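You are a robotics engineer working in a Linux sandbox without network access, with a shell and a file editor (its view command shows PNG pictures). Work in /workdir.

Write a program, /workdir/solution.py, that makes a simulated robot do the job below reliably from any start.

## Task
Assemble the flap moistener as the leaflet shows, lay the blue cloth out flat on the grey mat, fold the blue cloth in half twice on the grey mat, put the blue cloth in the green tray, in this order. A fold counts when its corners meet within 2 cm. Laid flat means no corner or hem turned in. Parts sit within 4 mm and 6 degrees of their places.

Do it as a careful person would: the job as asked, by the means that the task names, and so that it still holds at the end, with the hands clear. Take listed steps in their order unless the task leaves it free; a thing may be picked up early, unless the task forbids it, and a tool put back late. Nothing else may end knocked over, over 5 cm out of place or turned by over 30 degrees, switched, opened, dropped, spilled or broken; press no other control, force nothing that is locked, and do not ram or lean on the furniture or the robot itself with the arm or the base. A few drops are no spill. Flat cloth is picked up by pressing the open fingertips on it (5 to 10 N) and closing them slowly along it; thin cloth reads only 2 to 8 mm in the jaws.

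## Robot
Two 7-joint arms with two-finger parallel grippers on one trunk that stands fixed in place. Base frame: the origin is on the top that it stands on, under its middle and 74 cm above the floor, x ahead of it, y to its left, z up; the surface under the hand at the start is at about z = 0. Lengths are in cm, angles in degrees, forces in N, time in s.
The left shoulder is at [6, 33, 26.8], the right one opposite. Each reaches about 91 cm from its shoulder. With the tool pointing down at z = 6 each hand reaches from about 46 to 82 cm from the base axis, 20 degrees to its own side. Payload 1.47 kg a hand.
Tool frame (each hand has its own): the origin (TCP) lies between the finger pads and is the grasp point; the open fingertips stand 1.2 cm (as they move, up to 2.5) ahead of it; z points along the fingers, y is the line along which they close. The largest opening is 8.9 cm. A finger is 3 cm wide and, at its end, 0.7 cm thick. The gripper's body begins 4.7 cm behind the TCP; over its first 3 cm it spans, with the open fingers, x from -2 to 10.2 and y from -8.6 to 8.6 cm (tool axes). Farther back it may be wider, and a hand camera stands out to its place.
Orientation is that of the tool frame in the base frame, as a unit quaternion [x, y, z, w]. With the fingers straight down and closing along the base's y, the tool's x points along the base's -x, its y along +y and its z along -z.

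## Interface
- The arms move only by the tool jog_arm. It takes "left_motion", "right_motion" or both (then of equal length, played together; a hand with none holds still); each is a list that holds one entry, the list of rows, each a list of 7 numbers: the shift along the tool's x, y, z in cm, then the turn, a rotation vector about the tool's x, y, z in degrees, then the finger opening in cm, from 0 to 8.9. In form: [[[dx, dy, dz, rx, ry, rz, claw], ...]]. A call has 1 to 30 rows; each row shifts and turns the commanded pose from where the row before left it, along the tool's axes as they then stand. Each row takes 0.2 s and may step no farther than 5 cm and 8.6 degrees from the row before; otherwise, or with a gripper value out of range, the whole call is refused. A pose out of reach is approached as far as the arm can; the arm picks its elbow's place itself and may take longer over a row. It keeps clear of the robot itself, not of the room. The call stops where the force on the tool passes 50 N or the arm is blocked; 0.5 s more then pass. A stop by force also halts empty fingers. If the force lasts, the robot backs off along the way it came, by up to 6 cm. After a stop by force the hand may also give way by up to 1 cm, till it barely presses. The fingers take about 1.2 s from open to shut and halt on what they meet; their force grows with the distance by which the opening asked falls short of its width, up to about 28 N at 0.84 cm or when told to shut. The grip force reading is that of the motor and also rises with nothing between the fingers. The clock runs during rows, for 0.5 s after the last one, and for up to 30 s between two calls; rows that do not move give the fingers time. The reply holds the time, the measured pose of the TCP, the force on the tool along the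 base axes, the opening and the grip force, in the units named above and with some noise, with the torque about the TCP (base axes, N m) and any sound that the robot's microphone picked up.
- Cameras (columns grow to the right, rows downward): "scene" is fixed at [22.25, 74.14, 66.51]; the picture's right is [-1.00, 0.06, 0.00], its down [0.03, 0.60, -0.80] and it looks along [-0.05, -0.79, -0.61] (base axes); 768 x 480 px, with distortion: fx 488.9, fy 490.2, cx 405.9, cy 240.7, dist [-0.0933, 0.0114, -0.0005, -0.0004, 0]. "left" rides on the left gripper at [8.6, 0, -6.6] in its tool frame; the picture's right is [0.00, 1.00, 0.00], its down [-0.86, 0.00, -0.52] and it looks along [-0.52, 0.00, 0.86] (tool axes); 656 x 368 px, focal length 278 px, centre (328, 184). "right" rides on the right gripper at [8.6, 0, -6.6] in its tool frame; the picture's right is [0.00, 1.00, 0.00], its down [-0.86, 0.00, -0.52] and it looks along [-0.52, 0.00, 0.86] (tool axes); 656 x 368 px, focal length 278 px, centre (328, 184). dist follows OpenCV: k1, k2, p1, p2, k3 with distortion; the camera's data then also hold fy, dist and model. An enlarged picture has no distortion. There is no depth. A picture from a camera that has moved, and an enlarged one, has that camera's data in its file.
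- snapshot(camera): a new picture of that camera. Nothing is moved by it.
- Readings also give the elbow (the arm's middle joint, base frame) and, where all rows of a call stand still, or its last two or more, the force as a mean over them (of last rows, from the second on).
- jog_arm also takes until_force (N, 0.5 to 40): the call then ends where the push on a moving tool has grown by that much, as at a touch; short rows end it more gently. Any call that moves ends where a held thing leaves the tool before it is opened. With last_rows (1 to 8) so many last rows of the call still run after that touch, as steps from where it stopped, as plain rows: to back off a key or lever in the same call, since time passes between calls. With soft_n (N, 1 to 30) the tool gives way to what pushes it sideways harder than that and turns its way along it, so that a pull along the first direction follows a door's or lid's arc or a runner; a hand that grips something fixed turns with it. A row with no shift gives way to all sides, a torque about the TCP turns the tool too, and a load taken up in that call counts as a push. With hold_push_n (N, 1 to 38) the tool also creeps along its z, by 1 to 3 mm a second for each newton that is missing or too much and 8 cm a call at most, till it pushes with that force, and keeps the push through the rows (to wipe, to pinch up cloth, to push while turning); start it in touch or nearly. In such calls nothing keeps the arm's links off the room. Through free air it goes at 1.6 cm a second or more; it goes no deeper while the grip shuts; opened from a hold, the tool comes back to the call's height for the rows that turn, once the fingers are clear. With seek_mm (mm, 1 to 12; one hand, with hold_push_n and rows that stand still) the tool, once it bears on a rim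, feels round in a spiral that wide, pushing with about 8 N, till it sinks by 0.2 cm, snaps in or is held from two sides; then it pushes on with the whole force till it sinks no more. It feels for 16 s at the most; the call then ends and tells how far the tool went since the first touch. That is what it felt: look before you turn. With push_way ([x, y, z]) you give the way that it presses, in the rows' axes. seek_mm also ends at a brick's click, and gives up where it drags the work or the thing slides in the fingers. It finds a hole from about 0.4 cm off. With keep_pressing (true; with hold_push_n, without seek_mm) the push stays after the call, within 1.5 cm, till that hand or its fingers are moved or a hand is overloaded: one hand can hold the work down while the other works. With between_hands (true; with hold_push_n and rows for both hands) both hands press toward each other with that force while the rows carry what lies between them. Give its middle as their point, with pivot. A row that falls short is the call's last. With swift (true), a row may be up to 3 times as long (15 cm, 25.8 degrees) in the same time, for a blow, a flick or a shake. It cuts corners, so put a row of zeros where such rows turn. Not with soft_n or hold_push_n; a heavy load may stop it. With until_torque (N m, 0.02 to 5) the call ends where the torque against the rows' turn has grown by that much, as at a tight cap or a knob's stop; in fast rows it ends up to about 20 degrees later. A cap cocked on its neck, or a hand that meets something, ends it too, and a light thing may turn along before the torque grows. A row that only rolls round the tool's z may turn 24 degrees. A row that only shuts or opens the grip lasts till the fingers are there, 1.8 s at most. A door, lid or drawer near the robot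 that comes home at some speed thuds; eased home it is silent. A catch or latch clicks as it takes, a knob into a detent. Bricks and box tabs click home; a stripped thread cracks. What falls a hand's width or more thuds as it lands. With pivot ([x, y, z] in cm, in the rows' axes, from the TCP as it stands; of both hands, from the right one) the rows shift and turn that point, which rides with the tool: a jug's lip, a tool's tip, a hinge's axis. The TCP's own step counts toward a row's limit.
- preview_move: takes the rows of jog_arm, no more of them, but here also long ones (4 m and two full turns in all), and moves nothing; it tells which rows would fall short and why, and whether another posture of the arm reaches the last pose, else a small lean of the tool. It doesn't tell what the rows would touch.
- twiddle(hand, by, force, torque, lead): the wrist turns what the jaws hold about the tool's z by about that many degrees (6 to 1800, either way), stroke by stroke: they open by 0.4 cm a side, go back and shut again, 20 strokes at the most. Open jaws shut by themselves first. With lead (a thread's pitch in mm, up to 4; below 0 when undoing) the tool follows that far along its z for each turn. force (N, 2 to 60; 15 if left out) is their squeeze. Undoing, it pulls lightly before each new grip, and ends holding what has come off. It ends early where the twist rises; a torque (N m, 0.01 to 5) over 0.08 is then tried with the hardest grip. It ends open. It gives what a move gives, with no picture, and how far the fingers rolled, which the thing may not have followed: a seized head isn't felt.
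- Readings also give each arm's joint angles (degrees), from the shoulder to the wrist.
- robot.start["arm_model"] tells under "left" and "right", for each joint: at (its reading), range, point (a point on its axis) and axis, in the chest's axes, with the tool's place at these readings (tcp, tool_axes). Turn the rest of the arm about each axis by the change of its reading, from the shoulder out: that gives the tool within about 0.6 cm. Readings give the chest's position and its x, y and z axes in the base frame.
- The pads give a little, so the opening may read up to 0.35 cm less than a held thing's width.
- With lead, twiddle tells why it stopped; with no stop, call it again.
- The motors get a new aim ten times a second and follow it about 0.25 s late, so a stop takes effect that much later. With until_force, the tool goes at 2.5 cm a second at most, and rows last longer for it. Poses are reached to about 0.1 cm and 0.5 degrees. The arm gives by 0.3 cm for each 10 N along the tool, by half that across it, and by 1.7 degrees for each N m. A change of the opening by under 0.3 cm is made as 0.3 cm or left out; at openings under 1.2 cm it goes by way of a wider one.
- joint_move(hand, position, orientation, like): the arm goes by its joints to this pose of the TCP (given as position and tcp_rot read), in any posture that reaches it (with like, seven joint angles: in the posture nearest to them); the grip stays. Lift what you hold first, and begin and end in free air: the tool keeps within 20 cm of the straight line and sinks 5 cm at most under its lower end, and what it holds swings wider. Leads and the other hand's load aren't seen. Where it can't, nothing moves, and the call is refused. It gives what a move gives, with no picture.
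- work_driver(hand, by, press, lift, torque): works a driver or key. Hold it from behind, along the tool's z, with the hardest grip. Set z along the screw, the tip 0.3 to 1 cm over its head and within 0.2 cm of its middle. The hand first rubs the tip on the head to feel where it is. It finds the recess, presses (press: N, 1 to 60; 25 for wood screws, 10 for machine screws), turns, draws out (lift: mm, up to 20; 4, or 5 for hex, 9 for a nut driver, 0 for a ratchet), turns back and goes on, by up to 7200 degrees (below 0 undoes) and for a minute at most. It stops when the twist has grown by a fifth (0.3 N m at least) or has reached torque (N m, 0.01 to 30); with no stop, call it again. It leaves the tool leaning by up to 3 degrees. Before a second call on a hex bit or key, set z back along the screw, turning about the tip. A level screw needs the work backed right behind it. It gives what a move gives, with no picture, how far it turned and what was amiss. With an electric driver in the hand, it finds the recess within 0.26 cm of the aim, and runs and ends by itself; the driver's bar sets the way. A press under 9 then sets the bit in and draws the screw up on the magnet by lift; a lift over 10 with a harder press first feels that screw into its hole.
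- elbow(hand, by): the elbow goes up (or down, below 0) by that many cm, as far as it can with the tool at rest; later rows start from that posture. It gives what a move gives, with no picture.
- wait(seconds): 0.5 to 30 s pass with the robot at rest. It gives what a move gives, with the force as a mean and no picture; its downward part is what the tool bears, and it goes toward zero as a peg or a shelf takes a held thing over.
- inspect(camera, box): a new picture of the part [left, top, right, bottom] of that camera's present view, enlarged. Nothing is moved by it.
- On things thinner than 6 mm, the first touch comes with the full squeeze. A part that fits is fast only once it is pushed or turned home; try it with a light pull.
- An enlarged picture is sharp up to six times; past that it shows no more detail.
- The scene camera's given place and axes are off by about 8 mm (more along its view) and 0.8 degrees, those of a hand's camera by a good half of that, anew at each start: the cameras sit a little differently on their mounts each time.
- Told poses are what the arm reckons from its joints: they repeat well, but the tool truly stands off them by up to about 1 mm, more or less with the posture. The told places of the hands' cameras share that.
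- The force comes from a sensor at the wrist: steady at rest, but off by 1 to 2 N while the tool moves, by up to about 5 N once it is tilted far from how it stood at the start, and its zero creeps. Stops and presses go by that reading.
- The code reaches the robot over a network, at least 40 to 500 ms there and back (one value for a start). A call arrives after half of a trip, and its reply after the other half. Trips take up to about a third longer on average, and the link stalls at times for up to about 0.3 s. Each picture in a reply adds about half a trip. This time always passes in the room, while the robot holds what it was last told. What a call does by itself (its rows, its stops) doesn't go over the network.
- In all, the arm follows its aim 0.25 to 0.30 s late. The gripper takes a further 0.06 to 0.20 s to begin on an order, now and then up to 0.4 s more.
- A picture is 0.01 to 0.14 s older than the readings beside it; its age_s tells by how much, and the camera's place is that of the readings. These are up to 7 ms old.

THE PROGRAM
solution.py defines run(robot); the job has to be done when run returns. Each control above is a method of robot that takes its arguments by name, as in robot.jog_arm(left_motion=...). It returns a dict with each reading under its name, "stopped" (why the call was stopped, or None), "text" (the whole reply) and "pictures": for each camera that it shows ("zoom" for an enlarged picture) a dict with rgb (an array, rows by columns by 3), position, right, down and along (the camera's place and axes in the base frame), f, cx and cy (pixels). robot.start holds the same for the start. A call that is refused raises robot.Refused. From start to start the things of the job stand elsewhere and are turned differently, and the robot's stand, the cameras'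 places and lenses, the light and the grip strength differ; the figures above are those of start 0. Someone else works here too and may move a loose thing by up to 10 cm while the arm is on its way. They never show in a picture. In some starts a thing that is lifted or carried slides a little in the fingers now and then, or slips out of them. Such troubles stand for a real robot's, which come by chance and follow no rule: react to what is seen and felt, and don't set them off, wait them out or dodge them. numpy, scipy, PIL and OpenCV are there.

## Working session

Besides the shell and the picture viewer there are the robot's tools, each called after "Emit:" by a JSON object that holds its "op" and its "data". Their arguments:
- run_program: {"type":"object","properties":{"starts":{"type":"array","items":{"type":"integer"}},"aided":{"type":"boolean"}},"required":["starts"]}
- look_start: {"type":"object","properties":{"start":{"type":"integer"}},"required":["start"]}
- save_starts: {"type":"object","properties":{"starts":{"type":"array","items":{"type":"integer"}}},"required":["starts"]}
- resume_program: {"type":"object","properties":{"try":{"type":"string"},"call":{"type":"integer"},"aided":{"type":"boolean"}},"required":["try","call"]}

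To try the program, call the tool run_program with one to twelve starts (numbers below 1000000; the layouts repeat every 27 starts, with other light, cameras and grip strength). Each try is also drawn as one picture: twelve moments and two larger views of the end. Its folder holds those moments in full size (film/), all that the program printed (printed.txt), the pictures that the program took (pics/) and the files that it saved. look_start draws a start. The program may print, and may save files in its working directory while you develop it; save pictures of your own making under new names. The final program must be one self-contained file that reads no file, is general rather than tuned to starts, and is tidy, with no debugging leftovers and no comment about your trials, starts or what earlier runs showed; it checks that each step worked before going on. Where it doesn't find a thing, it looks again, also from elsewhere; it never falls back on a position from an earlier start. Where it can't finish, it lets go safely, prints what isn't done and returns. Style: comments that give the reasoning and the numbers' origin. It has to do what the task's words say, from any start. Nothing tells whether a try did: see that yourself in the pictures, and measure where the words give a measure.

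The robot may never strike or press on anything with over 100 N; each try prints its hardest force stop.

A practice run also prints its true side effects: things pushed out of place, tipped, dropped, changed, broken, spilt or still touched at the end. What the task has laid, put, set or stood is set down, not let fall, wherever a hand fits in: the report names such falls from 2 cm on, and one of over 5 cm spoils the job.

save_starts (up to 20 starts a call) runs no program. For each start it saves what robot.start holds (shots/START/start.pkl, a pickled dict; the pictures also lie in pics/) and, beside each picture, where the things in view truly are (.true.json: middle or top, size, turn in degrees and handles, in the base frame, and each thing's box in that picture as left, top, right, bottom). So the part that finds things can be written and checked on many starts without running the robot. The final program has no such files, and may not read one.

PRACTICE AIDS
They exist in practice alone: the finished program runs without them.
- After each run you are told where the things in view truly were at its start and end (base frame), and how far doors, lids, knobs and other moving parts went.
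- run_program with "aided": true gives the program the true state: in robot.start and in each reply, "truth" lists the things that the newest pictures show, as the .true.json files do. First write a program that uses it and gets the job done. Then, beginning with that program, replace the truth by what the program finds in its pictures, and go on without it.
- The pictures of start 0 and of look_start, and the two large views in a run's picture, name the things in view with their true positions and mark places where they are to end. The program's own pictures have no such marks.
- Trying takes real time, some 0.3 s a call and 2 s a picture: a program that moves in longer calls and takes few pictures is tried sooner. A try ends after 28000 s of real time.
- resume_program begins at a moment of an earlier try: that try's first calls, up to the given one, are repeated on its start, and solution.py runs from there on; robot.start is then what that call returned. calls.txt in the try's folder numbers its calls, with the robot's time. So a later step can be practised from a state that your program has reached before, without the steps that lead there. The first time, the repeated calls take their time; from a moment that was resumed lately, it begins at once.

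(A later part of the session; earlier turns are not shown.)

Emit:
{"op": "run_program", "data": {"starts": [0,1,3,4,6,8,13,15,17,19,20,21], "aided": true}}

```text
start 0: the program ran to its end; ended at 688 s after 278 calls; force stops 0; side effects: none; picture: runs/071_start0/film.png
truly, at the start (base frame, cm): moistener foot middle [4.8, -13.0, 0.8], turned -59.0 degrees; blue well middle [19.0, -33.0, 2.6], turned -69.0 degrees; felt wick middle [42.0, -31.9, 0.9], turned -134.0 degrees; white roller middle [28.2, -31.8, 2.2], turned 1.0 degrees; steel collar middle [34.0, -18.2, 0.6], turned -23.0 degrees; blue cloth middle [29.0, 13.5, 2.4], its own corners [[24.6, 15.4, 0.1], [26.5, 2.8, 0.3], [25.1, 12.8, 6.0], [27.4, 24.1, 0.1]], 23% lying open; green tray top [24.7, -52.2, 0.4], turned -89.0 degrees; green tray middle [24.7, -52.2, 1.1], turned -89.0 degrees; moistener leaflet middle [62.2, -27.9, 13.3], turned -101.0 degrees; roller chock middle [28.4, -31.8, 0.6], turned -89.0 degrees; light switch rocker middle [77.3, -66.0, 45.3], turned to 7.0 degrees (shut -7.0, open 7.0)
truly, at the end (base frame, cm): moistener foot middle [11.9, -18.1, 0.8], turned -59.0 degrees; blue well middle [12.0, -18.1, 3.6], turned 121.0 degrees; white roller middle [11.9, -18.2, 5.2], turned 31.0 degrees; steel collar middle [12.0, -18.1, 6.0], turned -60.0 degrees; blue cloth middle [25.1, -50.9, 0.8], its own corners [[31.9, -45.1, 1.3], [31.2, -43.7, 1.5], [31.8, -43.7, 0.8], [31.8, -44.0, 0.5]], 26% lying open; grey mat top [28.3, 9.0, 0.0], turned -90.0 degrees; green tray top [24.7, -51.9, 0.4], turned -89.0 degrees; yellow t-shirt middle [28.8, 44.4, 5.2], its own corners (two of the hem, then the upper outer ends) [[38.5, 47.5, 4.9], [38.2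, 41.0, 5.5], [31.6, 38.8, 5.0], [31.0, 50.0, 5.0]], the middle of its top edge [38.7, 44.5, 4.7], 28% lying open; folded yellow t-shirt middle [30.6, 43.8, 3.0], turned -89.0 degrees; folded yellow t-shirt middle [30.1, 44.2, 1.0], turned -91.0 degrees; green tray middle [24.7, -51.9, 1.1], turned -89.0 degrees; roller chock middle [28.4, -31.8, 0.6], turned -89.0 degrees
truly, parts that move: light switch rocker turns from -7 (shut) to 7 (open) degrees: 7 at the start, 7 to 7 on the way, 7 at the end
Done.

start 1: the program ran to its end; ended at 1823 s after 816 calls; force stops 0; side effects: blotting cloth on the floor; picture: runs/071_start1/film.png
truly, at the start (base frame, cm): moistener foot middle [19.8, -6.2, 0.8], turned -89.0 degrees; blue well middle [42.1, -23.9, 2.6], turned -5.0 degrees; felt wick middle [42.5, -6.4, 0.9], turned 162.0 degrees; white roller middle [27.7, -20.9, 2.2], turned -4.0 degrees; steel collar middle [14.1, -21.6, 0.6], turned -102.0 degrees; blue cloth middle [25.2, 21.4, 2.3], its own corners [[20.6, 22.4, 0.1], [25.5, 10.9, 0.2], [22.1, 20.7, 4.4], [19.8, 28.8, 0.1]], 22% lying open; grey mat top [28.3, 19.0, 0.0], turned -90.0 degrees; green tray top [26.7, -42.4, 0.4], turned -93.0 degrees; roller chock middle [27.9, -20.9, 0.6], turned -94.0 degrees; moistener leaflet middle [62.1, -18.4, 13.3], turned -82.0 degrees; green tray middle [26.7, -42.4, 1.1], turned -93.0 degrees
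truly, at the end (base frame, cm): moistener foot middle [19.8, -6.2, 0.8], turned -89.0 degrees; blue well middle [19.7, -6.2, 3.6], turned -89.0 degrees; white roller middle [19.8, -6.2, 5.2], turned 1.0 degrees; steel collar middle [19.7, -6.3, 6.0], turned 90.0 degrees; grey mat top [28.3, 19.0, 0.0], turned -90.0 degrees; green tray top [26.7, -42.4, 0.4], turned -93.0 degrees; green tray middle [26.7, -42.4, 1.1], turned -93.0 degrees; roller chock middle [27.8, -20.9, 0.6], turned -95.0 degrees; moistener leaflet middle [62.1, -18.4, 13.3], turned -82.0 degrees
cloth: the cloth does not come taut
cloth: the cloth does not come taut
cloth: the cloth has been moved
cloth: the cloth is not to be seen
cloth: the cloth is not to be seen
cloth: the cloth is not to be seen
cloth: the cloth is not to be seen
cloth: the cloth is not to be seen
cloth: the cloth is not to be seen
cloth: the cloth is not to be seen
cloth: the cloth is not to be seen
cloth: the cloth is not to be seen
cloth: the cloth is not to be seen
cloth: the cloth is not to be seen
cloth: the cloth is not to be seen
cloth: the cloth is not to be seen
cloth: the cloth is not to be seen
cloth: the cloth is not to be seen
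cloth: the cloth is not to be seen
cloth: the cloth is not to be seen
cloth: the cloth is not to be seen
cloth: the cloth is not to be seen
cloth: the cloth is not to be seen
cloth: the cloth is not to be seen
cloth: the cloth is not to be seen
cloth: the cloth is not to be seen
cloth: the cloth is not to be seen
cloth: the cloth is not to be seen
cloth: the cloth is not to be seen
cloth: the cloth is not to be seen
Giving up: the cloth is not folded in the tray.
Not done: lay the cloth flat, fold it and put it in the tray.

start 3: the program ran to its end; ended at 2079 s after 863 calls; force stops 1, the hardest at 50 N; side effects: none; picture: runs/071_start3/film.png
truly, at the start (base frame, cm): moistener foot middle [19.2, -39.1, 0.8], turned 60.0 degrees; blue well middle [33.7, -48.3, 2.6], turned -84.0 degrees; felt wick middle [53.1, -32.0, 0.9], turned -149.0 degrees; white roller middle [38.5, -33.4, 2.2], turned 46.0 degrees; steel collar middle [44.3, -18.9, 0.6], turned -71.0 degrees; blue cloth middle [13.6, -7.1, 2.3], its own corners [[9.0, -9.0, 0.3], [19.6, -15.6, 0.2], [11.3, -12.6, 4.6], [5.7, -2.5, 0.1]], 22% lying open; green tray top [53.7, -55.8, 0.4], turned -43.0 degrees; moistener leaflet middle [61.0, -8.6, 13.3], turned -52.0 degrees; roller chock middle [38.7, -33.3, 0.6], turned -44.0 degrees
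truly, at the end (base frame, cm): moistener foot middle [22.9, -44.1, 0.8], turned 52.0 degrees; blue well middle [23.0, -44.0, 3.6], turned -128.0 degrees; white roller middle [22.9, -44.0, 5.2], turned 142.0 degrees; steel collar middle [23.0, -44.0, 6.0], turned -128.0 degrees; blue cloth middle [25.3, -11.6, 0.8], its own corners [[17.7, -0.6, 0.5], [19.8, -16.4, 2.1], [17.1, -19.7, 1.3], [18.0, 0.3, 0.1]], 41% lying open; grey mat top [13.6, -9.0, 0.0], turned -45.0 degrees; green tray top [53.7, -55.8, 0.4], turned -43.0 degrees; moistener leaflet middle [61.0, -8.6, 13.3], turned -52.0 degrees; roller chock middle [38.7, -33.3, 0.6], turned -44.0 degrees
well: the well is not seen in the fingers
cloth: stopped in row 4 (right hand): the held thing left the tool
cloth: the cloth has been moved
cloth: the cloth has been moved
cloth: the cloth slipped out of the fingers
Giving up: the cloth is not folded in the tray.
Not done: lay the cloth flat, fold it and put it in the tray.

start 4: the program ran to its end; ended at 1498 s after 672 calls; force stops 0; side effects: none; picture: runs/071_start4/film.png
truly, at the start (base frame, cm): moistener foot middle [20.0, -5.3, 0.8], turned -138.0 degrees; blue well middle [10.2, -19.6, 2.6], turned -179.0 degrees; felt wick middle [37.7, -20.2, 0.9], turned 110.0 degrees; white roller middle [28.0, -20.0, 2.2], turned 12.0 degrees; steel collar middle [38.0, -6.5, 0.6], turned -105.0 degrees; blue cloth middle [21.4, 25.7, 2.3], its own corners [[16.3, 27.6, 0.3], [19.1, 15.5, 0.2], [17.5, 24.9, 4.7], [18.8, 31.7, 0.1]], 21% lying open; green tray top [27.6, -38.2, 0.4], turned -86.0 degrees; moistener leaflet middle [57.7, -17.2, 13.3], turned -82.0 degrees; roller chock middle [28.1, -19.9, 0.6], turned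 -79.0 degrees; green tray middle [27.6, -38.2, 1.1], turned -86.0 degrees
truly, at the end (base frame, cm): moistener foot middle [20.0, -5.3, 0.8], turned -138.0 degrees; blue well middle [20.0, -5.2, 3.6], turned -138.0 degrees; white roller middle [20.1, -5.2, 5.2], turned -49.0 degrees; steel collar middle [20.0, -5.2, 6.0], turned -139.0 degrees; blue cloth middle [44.9, 27.4, 0.2], its own corners [[31.0, 41.6, 0.1], [32.5, 14.3, 1.4], [58.7, 13.8, 0.9], [58.7, 41.4, 0.1]], 98% lying open; grey mat top [23.3, 24.0, 0.0], turned -90.0 degrees; green tray top [27.6, -38.2, 0.4], turned -86.0 degrees; yellow t-shirt middle [23.8, 59.4, 5.2], its own corners (two of the hem, then the upper outer ends) [[33.5, 62.5, 4.9], [33.2, 56.0, 5.5], [26.6, 53.8, 5.0], [26.0, 65.0, 5.0]], the middle of its top edge [33.7, 59.5, 4.7], 28% lying open; roller chock middle [28.2, -19.9, 0.6], turned -79.0 degrees; folded yellow t-shirt middle [25.6, 58.8, 3.0], turned -89.0 degrees; folded yellow t-shirt middle [25.1, 59.2, 1.0], turned -91.0 degrees; moistener leaflet middle [57.7, -17.2, 13.3], turned -82.0 degrees
cloth: stopped in row 9 (right hand): the held thing left the tool
cloth: the right arm has no free way to [58. 15. 11.]
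Giving up: the cloth is not folded in the tray.
Not done: lay the cloth flat, fold it and put it in the tray.

start 6: the program ran to its end; ended at 465 s after 306 calls; force stops 0; side effects: none; picture: runs/071_start6/film.png
truly, at the start (base frame, cm): moistener foot middle [46.1, 12.2, 0.8], turned 31.0 degrees; blue well middle [48.9, 32.4, 2.6], turned 53.0 degrees; felt wick middle [60.2, 22.5, 0.9], turned -66.0 degrees; white roller middle [39.4, 44.5, 2.2], turned 143.0 degrees; steel collar middle [36.3, 24.8, 0.6], turned -70.0 degrees; blue cloth middle [20.0, 0.9, 2.6], its own corners [[21.3, -3.1, 1.6], [29.0, 7.0, 0.2], [24.6, -2.3, 3.0], [14.4, -7.9, 0.1]], 21% lying open; grey mat top [16.0, 6.6, 0.0], turned 45.0 degrees; green tray top [58.7, 52.0, 0.4], turned 39.0 degrees; moistener leaflet middle [26.9, 58.4, 13.3], turned 39.0 degrees; roller chock middle [39.3, 44.6, 0.6], turned 52.0 degrees; green tray middle [58.7, 52.0, 1.1], turned 39.0 degrees
truly, at the end (base frame, cm): moistener foot middle [54.5, 13.5, 0.8], turned 31.0 degrees; blue well middle [43.3, 4.5, 2.6], turned 31.0 degrees; white roller middle [43.2, 4.5, 4.2], turned 121.0 degrees; steel collar middle [42.5, 5.9, 5.3], turned 31.0 degrees; blue cloth middle [20.0, 0.9, 2.6], its own corners [[21.3, -3.1, 1.6], [29.0, 7.0, 0.2], [24.6, -2.3, 3.0], [14.4, -7.9, 0.1]], 21% lying open; grey mat top [16.0, 6.6, 0.0], turned 45.0 degrees; green tray top [58.7, 52.0, 0.4], turned 39.0 degrees
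collar: the fingers met something beside the collar
collar: the collar is not seen in the fingers
collar: not seen in its place
collar: the jaws did not shut on the collar
collar: the jaws did not shut on the collar
collar: the jaws did not shut on the collar
collar: the jaws did not shut on the collar
collar: the jaws did not shut on the collar
Giving up: the collar is not in its place.
Not done: assemble the flap moistener; lay the cloth flat, fold it and put it in the tray.

start 8: the program ran to its end; ended at 2016 s after 748 calls; force stops 0; side effects: none; picture: runs/071_start8/film.png
truly, at the start (base frame, cm): moistener foot middle [26.1, -35.0, 0.8], turned 104.0 degrees; blue well middle [41.0, -55.2, 2.6], turned 144.0 degrees; felt wick middle [49.0, -23.8, 0.9], turned 147.0 degrees; white roller middle [42.1, -42.0, 2.2], turned 47.0 degrees; steel collar middle [43.0, -30.4, 0.6], turned 126.0 degrees; blue cloth middle [7.1, -14.3, 2.7], its own corners [[4.7, -15.5, 0.1], [16.2, -20.2, 0.4], [4.2, -16.8, 4.2], [-2.1, -11.6, 0.1]], 18% lying open; grey mat top [13.6, -9.0, 0.0], turned -45.0 degrees; green tray top [60.3, -50.9, 0.4], turned -39.0 degrees; moistener leaflet middle [63.4, -13.7, 13.3], turned -47.0 degrees; roller chock middle [42.2, -41.8, 0.6], turned -43.0 degrees; green tray middle [60.3, -50.9, 1.1], turned -39.0 degrees
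truly, at the end (base frame, cm): moistener foot middle [28.6, -43.5, 0.8], turned 104.0 degrees; blue well middle [28.7, -43.4, 3.6], turned 104.0 degrees; white roller middle [28.6, -43.4, 5.2], turned 14.0 degrees; steel collar middle [28.6, -43.5, 6.0], turned 104.0 degrees; blue cloth middle [30.9, 12.6, 0.2], its own corners [[10.9, 12.6, 0.7], [31.2, 28.8, 0.1], [51.0, 12.4, 0.1], [31.0, -6.8, 0.7]], 97% lying open; grey mat top [13.6, -9.0, 0.0], turned -45.0 degrees; green tray top [60.3, -50.9, 0.4], turned -39.0 degrees; moistener leaflet middle [63.4, -13.7, 13.3], turned -47.0 degrees; roller chock middle [42.2, -41.9, 0.6], turned -43.0 degrees; yellow t-shirt middle [-11.0, 16.4, 5.2], its own corners (two of the hem, then the upper outer ends) [[-6.4, 25.5, 4.9], [-2.1, 20.6, 5.5], [-5.2, 14.4, 5.0], [-13.5, 21.9, 5.0]], the middle of its top edge [-4.1, 23.5, 4.7], 28% lying open; folded yellow t-shirt middle [-9.3, 17.2, 3.0], turned -44.0 degrees; folded yellow t-shirt middle [-10.0, 17.2, 1.0], turned -46.0 degrees
collar: stopped in row 5 (right hand): the held thing left the tool
cloth: stopped in row 14 (left hand): the arm was blocked (forearm on something outside)
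cloth: the cloth does not come taut
cloth: the left arm cannot reach its aim
cloth: the cloth does not come taut
cloth: the right arm has no free way to [32. 27.  9.]
cloth: the right arm has no free way to [32. 27.  9.]
cloth: the right arm has no free way to [32. 27.  9.]
cloth: the right arm has no free way to [32. 27.  9.]
cloth: the right arm has no free way to [32. 27.  9.]
cloth: the right arm has no free way to [32. 27.  9.]
cloth: the right arm has no free way to [32. 27.  9.]
cloth: the right arm has no free way to [32. 27.  9.]
cloth: the right arm has no free way to [32. 27.  9.]
cloth: the right arm has no free way to [32. 27.  9.]
cloth: the right arm has no free way to [32. 27.  9.]
cloth: the right arm has no free way to [32. 27.  9.]
cloth: the right arm has no free way to [32. 27.  9.]
cloth: the right arm has no free way to [32. 27.  9.]
cloth: the right arm has no free way to [32. 27.  9.]
cloth: the right arm has no free way to [32. 27.  9.]
Giving up: the cloth is not folded in the tray.
Not done: lay the cloth flat, fold it and put it in the tray.

start 13: the program ran to its end; ended at 2117 s after 798 calls; force stops 0; side effects: none; picture: runs/071_start13/film.png
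truly, at the start (base frame, cm): moistener foot middle [11.2, -6.9, 0.8], turned -97.0 degrees; blue well middle [21.1, -21.2, 2.6], turned -96.0 degrees; felt wick middle [6.6, -19.4, 0.9], turned 94.0 degrees; white roller middle [28.4, -27.7, 2.2], turned -5.0 degrees; steel collar middle [36.2, -7.3, 0.6], turned 14.0 degrees; blue cloth middle [25.8, 22.7, 2.3], its own corners [[21.4, 24.4, 0.4], [24.5, 12.3, 0.2], [22.0, 21.9, 4.5], [22.3, 32.1, 0.1]], 22% lying open; grey mat top [28.3, 19.0, 0.0], turned -90.0 degrees; green tray top [34.4, -45.7, 0.4], turned -90.0 degrees; green tray middle [34.4, -45.7, 1.1], turned -90.0 degrees; roller chock middle [28.6, -27.7, 0.6], turned -96.0 degrees; moistener leaflet middle [63.9, -14.8, 13.3], turned -88.0 degrees
truly, at the end (base frame, cm): moistener foot middle [11.2, -6.9, 0.8], turned -97.0 degrees; blue well middle [11.1, -6.8, 3.6], turned -97.0 degrees; white roller middle [11.1, -6.8, 5.2], turned -7.0 degrees; steel collar middle [11.2, -6.7, 6.0], turned 83.0 degrees; blue cloth middle [36.1, 21.0, 0.3], its own corners [[42.3, 6.6, 0.5], [42.0, 8.2, 2.1], [42.6, 35.3, 1.1], [41.5, 33.8, 0.1]], 50% lying open; grey mat top [28.3, 19.0, 0.0], turned -90.0 degrees; green tray top [34.4, -45.7, 0.4], turned -90.0 degrees; moistener leaflet middle [63.9, -14.8, 13.3], turned -88.0 degrees; green tray middle [34.4, -45.7, 1.1], turned -90.0 degrees; roller chock middle [28.6, -27.8, 0.6], turned -96.0 degrees; yellow t-shirt middle [28.8, 54.4, 5.2], its own corners (two of the hem, then the upper outer ends) [[38.5, 57.5, 4.9], [38.2, 51.0, 5.5], [31.6, 48.8, 5.0], [31.0, 60.0, 5.0]], the middle of its top edge [38.7, 54.5, 4.7], 28% lying open; folded yellow t-shirt middle [30.6, 53.8, 3.0], turned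 -89.0 degrees; folded yellow t-shirt middle [30.1, 54.2, 1.0], turned -91.0 degrees
collar: stopped in row 5 (right hand): the held thing left the tool
cloth: the cloth is not to be seen
cloth: the cloth is not to be seen
cloth: the cloth slipped out of the fingers
cloth: the cloth does not come taut
cloth: the right arm cannot reach its aim
cloth: the right arm cannot reach its aim
cloth: the cloth has been moved
cloth: the cloth has been moved
cloth: the cloth has been moved
cloth: the cloth has been moved
cloth: the cloth has been moved
cloth: the cloth has been moved
Giving up: the cloth is not folded in the tray.
Not done: lay the cloth flat, fold it and put it in the tray.

start 15: the program ran to its end; ended at 1336 s after 525 calls; force stops 0; side effects: none; picture: runs/071_start15/film.png
truly, at the start (base frame, cm): moistener foot middle [16.9, -5.3, 0.8], turned -115.0 degrees; blue well middle [4.6, -11.0, 2.6], turned -70.0 degrees; felt wick middle [44.3, -8.3, 0.9], turned -24.0 degrees; white roller middle [32.4, -24.0, 2.2], turned 16.0 degrees; steel collar middle [33.6, -6.8, 0.6], turned 83.0 degrees; blue cloth middle [25.4, 22.5, 2.5], its own corners [[21.5, 25.0, 0.1], [22.7, 12.0, 0.2], [21.7, 23.0, 3.9], [26.9, 35.5, 0.1]], 24% lying open; grey mat top [28.3, 19.0, 0.0], turned -90.0 degrees; moistener leaflet middle [60.6, -14.5, 13.3], turned -92.0 degrees; roller chock middle [32.5, -23.9, 0.6], turned -75.0 degrees; green tray middle [28.8, -43.8, 1.1], turned -97.0 degrees
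truly, at the end (base frame, cm): moistener foot middle [16.9, -5.3, 0.8], turned -115.0 degrees; blue well middle [16.9, -5.2, 3.6], turned 65.0 degrees; white roller middle [17.0, -5.2, 5.2], turned 154.0 degrees; steel collar middle [16.9, -5.2, 6.0], turned 65.0 degrees; blue cloth middle [29.6, -41.7, 0.8], its own corners [[36.6, -35.5, 0.7], [36.7, -35.9, 0.5], [36.7, -35.4, 1.8], [36.7, -35.3, 1.5]], 26% lying open; grey mat top [28.3, 19.0, 0.0], turned -90.0 degrees; green tray top [29.0, -43.3, 0.4], turned -96.0 degrees; green tray middle [29.0, -43.3, 1.1], turned -96.0 degrees; roller chock middle [32.5, -23.9, 0.6], turned -75.0 degrees; moistener leaflet middle [60.6, -14.5, 13.3], turned -92.0 degrees
truly, parts that move: light switch rocker turns from -7 (shut) to 7 (open) degrees: 7 at the start, 7 to 7 on the way, 7 at the end
cloth: the cloth has been moved
cloth: the cloth has been moved
cloth: the cloth has been moved
cloth: the cloth has been moved
cloth: the cloth has been moved
cloth: the right arm cannot reach its aim
cloth: the cloth has been moved
cloth: the cloth has been moved
cloth: the cloth has been moved
cloth: the cloth has been moved
Done.

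start 17: the program ran to its end; ended at 601 s after 345 calls; force stops 0; side effects: none; picture: runs/071_start17/film.png
truly, at the start (base frame, cm): moistener foot middle [10.7, -11.5, 0.8], turned -59.0 degrees; blue well middle [28.2, -19.4, 2.6], turned -13.0 degrees; felt wick middle [41.9, -30.9, 0.9], turned -46.0 degrees; white roller middle [28.2, -30.2, 2.2], turned 11.0 degrees; steel collar middle [39.4, -18.7, 0.6], turned -66.0 degrees; blue cloth middle [27.2, 13.6, 2.4], its own corners [[25.1, 16.6, 0.1], [24.3, 3.1, 0.2], [23.0, 14.8, 4.7], [25.2, 24.0, 0.1]], 21% lying open; moistener leaflet middle [60.9, -22.1, 13.3], turned -101.0 degrees; green tray middle [27.2, -48.7, 1.1], turned -82.0 degrees; roller chock middle [28.3, -30.2, 0.6], turned -79.0 degrees
truly, at the end (base frame, cm): moistener foot middle [10.7, -11.5, 0.8], turned -59.0 degrees; blue well middle [11.5, 0.9, 2.6], turned -56.0 degrees; felt wick middle [11.8, 0.8, 1.4], turned 47.0 degrees; white roller middle [11.5, 0.9, 4.2], turned 34.0 degrees; steel collar middle [19.2, -6.0, 0.6], turned -59.0 degrees; blue cloth middle [27.2, 13.6, 2.4], its own corners [[25.1, 16.6, 0.1], [24.3, 3.1, 0.2], [23.0, 14.8, 4.7], [25.2, 24.0, 0.1]], 21% lying open; grey mat top [28.3, 14.0, 0.0], turned -90.0 degrees; green tray top [27.2, -48.7, 0.4], turned -82.0 degrees; roller chock middle [28.3, -30.2, 0.6], turned -79.0 degrees; moistener leaflet middle [60.9, -22.1, 13.3], turned -101.0 degrees; green tray middle [27.2, -48.7, 1.1], turned -82.0 degrees
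collar: the jaws did not shut on the collar
collar: the collar is not seen in the fingers
collar: the jaws did not shut on the collar
collar: no hand gets a view of [ 11. -12.   4.]
collar: no hand gets a view of [ 11. -12.   4.]
collar: no hand gets a view of [ 11. -12.   4.]
collar: no hand gets a view of [ 11. -12.   4.]
collar: the collar does not go into its place
Giving up: the collar is not in its place.
Not done: assemble the flap moistener; lay the cloth flat, fold it and put it in the tray.

start 19: the program ran to its end; ended at 1965 s after 846 calls; force stops 0; side effects: none; picture: runs/071_start19/film.png
truly, at the start (base frame, cm): moistener foot middle [26.6, -10.8, 0.8], turned -168.0 degrees; blue well middle [15.2, -22.6, 2.6], turned -116.0 degrees; felt wick middle [35.9, -24.7, 0.9], turned 96.0 degrees; white roller middle [28.5, -26.7, 2.2], turned 17.0 degrees; steel collar middle [41.6, -7.7, 0.6], turned -32.0 degrees; green tray top [26.9, -45.1, 0.4], turned -90.0 degrees; moistener leaflet middle [65.4, -18.2, 13.3], turned -86.0 degrees; roller chock middle [28.6, -26.6, 0.6], turned -73.0 degrees; green tray middle [26.9, -45.1, 1.1], turned -90.0 degrees
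truly, at the end (base frame, cm): moistener foot middle [26.6, -10.8, 0.8], turned -168.0 degrees; blue well middle [26.5, -10.9, 3.6], turned -168.0 degrees; white roller middle [26.5, -10.9, 5.2], turned 101.0 degrees; steel collar middle [26.6, -11.0, 6.0], turned 12.0 degrees; blue cloth middle [36.4, 21.1, 0.3], its own corners [[43.2, 34.7, 1.1], [43.0, 35.1, 0.1], [42.6, 6.7, 0.1], [42.2, 7.8, 2.0]], 50% lying open; grey mat top [28.3, 19.0, 0.0], turned -90.0 degrees; green tray top [26.9, -45.1, 0.4], turned -90.0 degrees; moistener leaflet middle [65.4, -18.2, 13.3], turned -86.0 degrees; roller chock middle [28.6, -26.6, 0.6], turned -73.0 degrees; yellow t-shirt middle [28.8, 54.4, 5.2], its own corners (two of the hem, then the upper outer ends) [[38.5, 57.5, 4.9], [38.2, 51.0, 5.5], [31.6, 48.8, 5.0], [31.0, 60.0, 5.0]], the middle of its top edge [38.7, 54.5, 4.7], 28% lying open; folded yellow t-shirt middle [30.6, 53.8, 3.0], turned -89.0 degrees; folded yellow t-shirt middle [30.1, 54.2, 1.0], turned -91.0 degrees
cloth: the cloth has been moved
cloth: the cloth has been moved
cloth: the cloth has been moved
cloth: the cloth has been moved
cloth: the cloth has been moved
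cloth: the cloth has been moved
cloth: the cloth has been moved
cloth: the cloth has been moved
cloth: the cloth has been moved
cloth: the cloth has been moved
cloth: the cloth has been moved
cloth: the cloth has been moved
cloth: the cloth has been moved
cloth: the cloth has been moved
cloth: the cloth has been moved
cloth: the cloth has been moved
cloth: the cloth has been moved
cloth: the cloth has been moved
cloth: the cloth has been moved
cloth: the cloth has been moved
cloth: the cloth has been moved
cloth: the cloth has been moved
cloth: the cloth has been moved
Giving up: the cloth is not folded in the tray.
Not done: lay the cloth flat, fold it and put it in the tray.

start 20: the program ran to its end; ended at 2271 s after 851 calls; force stops 0; side effects: none; picture: runs/071_start20/film.png
truly, at the start (base frame, cm): moistener foot middle [16.2, -2.3, 0.8], turned 66.0 degrees; blue well middle [20.2, -18.7, 2.6], turned -66.0 degrees; felt wick middle [42.0, -7.3, 0.9], turned -39.0 degrees; white roller middle [42.8, -18.8, 2.2], turned 34.0 degrees; steel collar middle [32.2, -4.3, 0.6], turned -10.0 degrees; blue cloth middle [31.3, 26.6, 2.1], its own corners [[28.0, 27.6, 0.1], [31.1, 15.6, 0.2], [28.5, 27.5, 4.7], [28.5, 38.4, 0.2]], 27% lying open; grey mat top [28.3, 24.0, 0.0], turned -90.0 degrees; green tray top [31.8, -38.0, 0.4], turned -89.0 degrees; moistener leaflet middle [59.5, -15.5, 13.3], turned -93.0 degrees; roller chock middle [43.0, -18.7, 0.6], turned -56.0 degrees; green tray middle [31.8, -38.0, 1.1], turned -89.0 degrees
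truly, at the end (base frame, cm): moistener foot middle [16.2, -2.3, 0.8], turned 66.0 degrees; blue well middle [16.1, -2.3, 3.6], turned -114.0 degrees; white roller middle [16.1, -2.3, 5.2], turned -24.0 degrees; steel collar middle [16.1, -2.3, 6.0], turned -115.0 degrees; blue cloth middle [26.1, 7.3, 1.4], its own corners [[27.5, -3.2, 0.1], [27.9, 2.2, 0.1], [28.4, 6.5, 1.7], [27.4, 14.5, 0.1]], 29% lying open; grey mat top [28.3, 24.0, 0.0], turned -90.0 degrees; green tray top [31.8, -38.0, 0.4], turned -89.0 degrees; roller chock middle [42.9, -18.7, 0.6], turned -56.0 degrees; green tray middle [31.8, -38.0, 1.1], turned -89.0 degrees; moistener leaflet middle [59.5, -15.5, 13.3], turned -93.0 degrees
Giving up: the cloth is not folded in the tray.
Not done: lay the cloth flat, fold it and put it in the tray.

start 21: the program ran to its end; ended at 2288 s after 891 calls; force stops 0; side effects: none; picture: runs/071_start21/film.png
truly, at the start (base frame, cm): moistener foot middle [11.3, -8.0, 0.8], turned -108.0 degrees; blue well middle [19.5, -21.3, 2.6], turned 32.0 degrees; felt wick middle [43.1, -11.3, 0.9], turned 94.0 degrees; white roller middle [32.1, -25.8, 2.2], turned 29.0 degrees; steel collar middle [29.5, -10.0, 0.6], turned -170.0 degrees; blue cloth middle [28.9, 18.6, 2.7], its own corners [[24.4, 19.4, 0.1], [30.7, 7.9, 0.2], [23.3, 17.4, 4.6], [25.7, 30.3, 0.1]], 23% lying open; moistener leaflet middle [62.0, -19.1, 13.3], turned -78.0 degrees; roller chock middle [32.3, -25.8, 0.6], turned -61.0 degrees; green tray middle [28.3, -43.4, 1.1], turned -93.0 degrees
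truly, at the end (base frame, cm): moistener foot middle [11.3, -8.0, 0.8], turned -108.0 degrees; blue well middle [11.3, -8.1, 3.6], turned -108.0 degrees; white roller middle [11.3, -8.1, 5.2], turned -17.0 degrees; steel collar middle [11.3, -8.1, 6.0], turned -107.0 degrees; blue cloth middle [36.4, 21.0, 0.3], its own corners [[42.6, 7.6, 2.1], [43.0, 34.7, 1.4], [43.0, 35.4, 0.1], [41.4, 8.2, 0.1]], 50% lying open; grey mat top [28.3, 19.0, 0.0], turned -90.0 degrees
wick: the wick has slid too far in the fingers
cloth: the cloth has been moved
cloth: the cloth has been moved
cloth: the cloth has been moved
cloth: the cloth has been moved
cloth: the cloth has been moved
cloth: the cloth has been moved
cloth: the cloth has been moved
cloth: the cloth has been moved
cloth: the cloth has been moved
cloth: the cloth has been moved
cloth: the cloth has been moved
cloth: the cloth has been moved
cloth: the cloth has been moved
cloth: the cloth has been moved
cloth: the cloth has been moved
cloth: the cloth has been moved
cloth: the cloth has been moved
cloth: the cloth has been moved
cloth: the cloth has been moved
cloth: the cloth has been moved
cloth: the cloth has been moved
cloth: the cloth has been moved
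Giving up: the cloth is not folded in the tray.
Not done: lay the cloth flat, fold it and put it in the tray.
```

```bash
cd /workdir/dev
sed -i 's/^        l=re.sub(r.(stretch/        l=re.sub(r" pinch (.*)",lambda m:" p "+m[1],l); l=re.sub(r"cure \\[(.*?)\\] cut (\\S+) try (\\d+) (\\w)\\w+",r"c\\3:\\2\\4",l); l=l.replace("the cloth ",""); &/' cl.py; sed -i 's/spread (\\d+).0 (/spread (\\d+) (/' cl.py; python3 cl.py 071_start0 071_start1 071_start19 | cut -c1-420 | awk 'NR<75'
```

```text
== 071_start0
 | CLOTH BEGINS 260.4
140 A0.23 long 22 | p l 0.2 | trail
151 A0.59 long 36 | p l 0.2 r 0.2 | stretch 34.0 | spread38FT
169 A0.45 long 36 | p l 0.2 r 0.2 | stretch 23.8 | spread28FT
185 A0.99 long 39 sides [28.5 28.5 28.5 27.8] cut [-0.1 1.5 0.2 1.0] over 0.3 T0.96 | c0:1.6T | c0:1.0T
201 A1.00 long 42 sides [28.5 28.5 28.4 28.3] cut [-0.2 0.8 0.2 0.8] over 0.2 T0.98 | c1:0.9T
209 A1.00 long 41 sides [28.4 28.6 28.1 28.3] cut [-0.1 0.6 0.1 0.7] over 0.2 T0.98 | plan_next 1.9 | p l 0.2 r 0.2 | halve bed [30. 7.] 179
225 A0.51 long 32 sides [14.4 28.9 14.4 28.1] cut [-0.2 0.8 0.2 0.0] over -5.9 T0.51 | ## folds 1 carried 0 ways [0] misfit 0.6 D 0.3 (xy 0.3) 0.9 (xy 0.8) | plan_next 1.3 | p l 0.3 r 0.4 | fold toward 90 lean [([23., -23.]), ([33., 4.])]
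244 A0.25 long 21 sides [13.8 14.0 14.8 15.0] cut [0.7 0.1 0.2 1.6] over -8.1 T0.26 | ## folds 2 carried 0 ways [-1, 90] misfit 0.9 D 4.0 xy 4.0 | stroke K True
254 A0.26 long 21 sides [14.1 14.1 14.9 15.2] cut [0.7 0.1 0.2 1.5] over -8.0 T0.26 | ## folds 2 carried 0 ways [5, 92] misfit 1.0 D 3.7 xy 3.7 | plan_next 2.0 | p r 0.6 | carry
268 A0.25 long 20 sides [14.0 14.2 14.6 14.2] cut [0.0 0.2 0.4 0.3] over 44.4 T0.26 | ## folds 2 carried 1 ways [3, 90] misfit 0.4 D 2.1 xy 2.0 | stroke K True
276 A0.25 long 20 sides [13.9 14.2 14.6 14.2] cut [0.1 0.1 0.3 0.3] over 44.2 T0.26 | ## folds 2 carried 1 ways [1, 92] misfit 0.4 D 1.6 xy 1.6 | PRINT Done.
== 071_start1
 | CLOTH BEGINS 231.0
146 A0.21 long 20 | p l 0.2 | trail
158 A0.62 long 38 | p l 0.3 r 0.1 | stretch 36.8 | spread38FT
174 A0.58 long 38 | p l 0.2 r 0.3 | stretch 25.6 | spread28FT
191 A0.97 long 40 sides [28.1 28.1 28.4 27.4] cut [0.2 1.5 0.2 1.0] over 8.4 T0.94 | c0:1.5T | c0:1.1T
206 A0.55 long 34 | p l 0.2 r 0.1 | !does not come taut
227 A0.50 long 36 sides [8.4 29.4 22. 35.0] cut [0.0 1.2 2.3 6.6] over 3.9 T0.49 | p l 0.2 r 0.3 | stretch 34.7 | spread38FT
257 A0.58 long 39 | p l 0.2 | trail
268 A0.56 long 37 | p l 0.2 r 0.2 | stretch 30.9 | spread38FT
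286 A0.31 long 23 | p l 0.2 | trail
298 A0.56 long 37 | p l 0.2 r 0.2 | stretch 32.0 | spread38FT
314 A0.55 long 36 | p l 0.3 r 0.2 | !does not come taut
344 A0.55 long 34 | p l 0.3 r 0.2 | stretch 28.6 | spread38FT
369 A0.58 long 34 | p l 0.1 | trail
380 A0.31 long 35 | p l 0.3 r 0.2 | stretch 34.2 | spread38FT
397 A0.53 long 36 sides [26.8 41.0 19.3 11.0] cut [-1.3 5.4 1.1 2.9] over 16.0 T0.53 | p l 0.2 r 0.2 | stretch 22.1 | spread28FT
414 A0.94 long 40 sides [28.3 26.0 27.7 28.6] cut [1.0 0.5 0.6 0.9] over 7.9 T0.92 | p l 0.2 r 0.2 | stretch 23.3 | spread28TT
436 A0.95 long 41 sides [27.8 27.7 28.1 27.4] cut [0.4 0.3 0.9 1.7] over 11.4 T0.94 | c0:1.0T | c0:1.7T
461 A1.27 long 49 sides [8.8 28.0 38.7 54.8] cut [3. -2.3 -0.4 8.4] over 26.9 T0.2 | spread28TF | !has been moved | !is not to be seen | !is not to be seen | !is not to be seen | !is not to be seen | !is not to be seen | !is not to be seen | !is not to be seen | !is not to be seen | !is not to be seen | !is not to be seen | !is not to be seen | !is not to be seen | !is not to be seen | !is not to be seen | !is not to
== 071_start19
 | CLOTH BEGINS 173.1
122 A0.20 long 22 | p l 0.2 | trail
133 A0.66 long 39 | p l 0.4 r 0.2 | stretch 35.2 | spread38FT
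152 A0.43 long 33 | p l 0.2 r 0.2 | stretch 21.8 | spread28FT
172 A0.98 long 40 sides [28.5 28.4 28.1 27.7] cut [1.5 2.0 0.2 0.6] over 10.2 T0.97 | c0:1.6T | c0:2.0T
189 A0.99 long 40 sides [28.5 28.4 28.2 27.8] cut [0.6 1.9 0.2 0.5] over 10.2 T0.97 | c1:1.9T
199 A0.99 long 40 sides [28.7 28.4 28.1 28.4] cut [0.6 2.0 0.1 0.6] over 9.8 T0.98 | c2:2.0T
215 A0.99 long 40 sides [28.7 28.4 28.1 28.4] cut [0.6 2.4 0.1 0.5] over 9.8 T0.97 | c3:2.4T
225 A0.99 long 40 sides [28.6 28.4 28.2 28.4] cut [0.6 2.2 0.1 0.5] over 9.8 T0.97 | c4:2.2T
235 A0.99 long 40 sides [28.7 28.5 28.1 28.2] cut [0.6 2.1 0.1 0.4] over 9.3 T0.99 | c5:2.1T
251 A0.99 long 40 sides [28.8 28.4 28.0 28.3] cut [0.5 2.4 0.0 0.5] over 9.4 T0.98 | c6:2.5T
261 A0.99 long 40 sides [28.8 28.4 28.1 28.4] cut [0.6 2.2 0.1 0.5] over 9.4 T0.98 | c7:2.3T
271 A1.00 long 40 sides [28.7 28.5 28.1 28.4] cut [0.6 2.1 0.1 0.5] over 9.2 T0.99 | p l 0.2 r 0.2 | stretch 24.9 | spread28TT
292 A0.98 long 40 sides [28.1 28.6 28.4 28.2] cut [1.8 2.1 0.5 0.5] over 9.9 T0.97 | c0:1.8T | c0:2.1T
308 A1.00 long 40 sides [28.5 28.7 28.4 28.3] cut [0.0 1.2 0.4 0.4] over 9.8 T0.99 | c1:1.3T
318 A1.01 long 40 sides [28.5 28.6 28.5 28.5] cut [0.0 1.3 0.4 0.4] over 10.0 T1.0 | c2:1.3T
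328 A1.01 long 40 sides [28.5 28.6 28.5 28.5] cut [0.0 1.2 0.4 0.4] over 9.9 T1.0 | c3:1.3F | slide [39. 20.] -> [37. 25.] by 0
338 A1.01 long 40 sides [28.3 28.9 28.4 28.7] cut [0.1 1.2 0.6 0.4] over 7.9 T1.0 | c4:1.2T
348 A1.01 long 40 sides [28.4 28.8 28.4 28.7] cut [0.1 1.2 0.6 0.4] over 7.9 T1.0 | c5:1.2T
364 A1.01 long 40 sides [28.3 28.8 28.4 28.7] cut [0.2 1.3 0.6 0.4] over 7.9 T1.0 | c6:1.3T
374 A1.01 long 40 sides [28.3 28.8 28.4 28.6] cut [0.1 0.9 0.6 0.4] over 7.9 T1.0 | plan_next 1.7 | slide [37. 25.] -> [30. 25.] by 7
384 A1.02 long 40 sides [28.7 28.6 28.6 28.5] cut [0.2 0.8 0.3 0.3] over -0.2 T1.0 | plan_next 1.7 (62s) | p l 0.2 r 0.2 | halve bed [36. 21.] 179
400 A0.51 long 32 sides [28.6 14.5 28.6 14.3] cut [-0.0 0.0 0.9 0.6] over -2.1 T0.5 | ## folds 1 carried 0 ways [0] misfit 0.4 D 1.0 (xy 0.4) 2.2 (xy 1.2) | plan_next 1.1 | !has been moved
419 A0.52 long 32 sides [14.6 28.5 14.3 28.8] cut [0.0 0.8 0.5 0.] over -2.1 T0.5 | ## folds 1 carried 0 ways [0] misfit 0.5 D 1.1 (xy 0.5) 2.2 (xy 1.2) | plan_next 1.0 | !has been moved
438 A0.52 long 32 sides [14.6 28.6 14.3 28.9] cut [0.0 0.9 0.5 0.0] over -2.2 T0.5 | ## folds 1 carried 0 ways [-1] misfit 0.5 D 1.1 (xy 0.4) 2.2 (xy 1.2) | plan_next 1.0 | !has been moved
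457 A0.52 long 32 sides [14.6 28.6 14.3 28.9] cut [0.0 0.9 0.5 0.0] over -2.2 T0.5 | ## folds 1 carried 0 ways [-1] misfit 0.6 D 1.1 (xy 0.4) 2.2 (xy 1.2) | plan_next 1.0 | !has been moved
476 A0.52 long 32 sides [14.7 28.6 14.3 28.9] cut [0.0 0.9 0.5 0.0] over -2.2 T0.5 | ## folds 1 carried 0 ways [-1] misfit 0.6 D 1.1 (xy 0.4) 2.2 (xy 1.2) | plan_next 0.9 | !has been moved
495 A0.52 long 32 sides [14.5 28.6 14.3 28.9] cut [0.0 0.8 0.5 0.0] over -2.1 T0.5 | ## folds 1 carried 0 ways [-1] misfit 0.6 D 1.1 (xy 0.4) 2.2 (xy 1.2) | plan_next 1.0 | !has been moved
514 A0.52 long 32 sides [14.7 28.4 14.3 29.0] cut [0.1 0.9 0.5 -0.] over -2.2 T0.5 | ## folds 1 carried 0 ways [-1] misfit 0.6 D 1.1 (xy 0.4) 2.2 (xy 1.2) | plan_next 0.9 | !has been moved
533 A0.52 long 32 sides [14.6 28.4 14.4 29.1] cut [0.0 0.9 0.5 0.1] over -2.1 T0.5 | ## folds 1 carried 0 ways [0] misfit 0.7 D 1.1 (xy 0.4) 2.2 (xy 1.2) | plan_next 1.1 | !has been moved
552 A0.52 long 32 sides [14.6 28.5 14.4 29.0] cut [0.0 0.9 0.5 0.1] over -2.1 T0.5 | ## folds 1 carried 0 ways [0] misfit 0.6 D 1.1 (xy 0.4) 2.2 (xy 1.2) | plan_next 1.1 | !has been moved
572 A0.52 long 32 sides [14.5 28.5 14.5 29.0] cut [0.0 0.7 0.6 0.0] over -2.1 T0.5 | ## folds 1 carried 0 ways [-1] misfit 0.6 D 1.1 (xy 0.4) 2.2 (xy 1.2) | plan_next 1.1 | !has been moved
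591 A0.52 long 32 sides [14.5 28.5 14.4 29.] cut [0.0 0.8 0.5 0.0] over -2.1 T0.5 | ## folds 1 carried 0 ways [-1] misfit 0.6 D 1.1 (xy 0.4) 2.2 (xy 1.2) | plan_next 1.0 | !has been moved
610 A0.52 long 32 sides [14.5 28.6 14.5 29.0] cut [0.0 0.8 0.6 0.1] over -2.1 T0.5 | ## folds 1 carried 0 ways [-1] misfit 0.6 D 1.1 (xy 0.4) 2.2 (xy 1.2) | plan_next 1.1 | !has been moved
629 A0.52 long 32 sides [14.4 28.6 14.5 29.1] cut [0.0 0.7 0.5 0.1] over -2.0 T0.5 | ## folds 1 carried 0 ways [-1] misfit 0.7 D 1.1 (xy 0.4) 2.2 (xy 1.2) | plan_next 0.9 | !has been moved
647 A0.52 long 32 sides [14.5 28.5 14.4 29.2] cut [0.0 0.7 0.5 0.1] over -2.0 T0.5 | ## folds 1 carried 0 ways [-1] misfit 0.8 D 1.1 (xy 0.5) 2.2 (xy 1.2) | plan_next 1.0 | !has been moved
666 A0.52 long 32 sides [14.5 28.6 14.5 29.1] cut [0.0 0.7 0.5 0.1] over -2.0 T0.5 | ## folds 1 carried 0 ways [-1] misfit 0.7 D 1.1 (xy 0.5) 2.2 (xy 1.2) | plan_next 1.1 | !has been moved
684 A0.52 long 32 sides [14.4 28.6 14.4 29.1] cut [0.0 0.7 0.4 0.0] over -2.0 T0.5 | ## folds 1 carried 0 ways [-1] misfit 0.7 D 1.1 (xy 0.4) 2.2 (xy 1.2) | plan_next 0.9 | !has been moved
703 A0.52 long 32 sides [14.5 28.6 14.5 29.1] cut [0.1 0.7 0.5 0.1] over -1.9 T0.5 | ## folds 1 carried 0 ways [-1] misfit 0.8 D 1.1 (xy 0.4) 2.2 (xy 1.2) | plan_next 0.9 | !has been moved
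```

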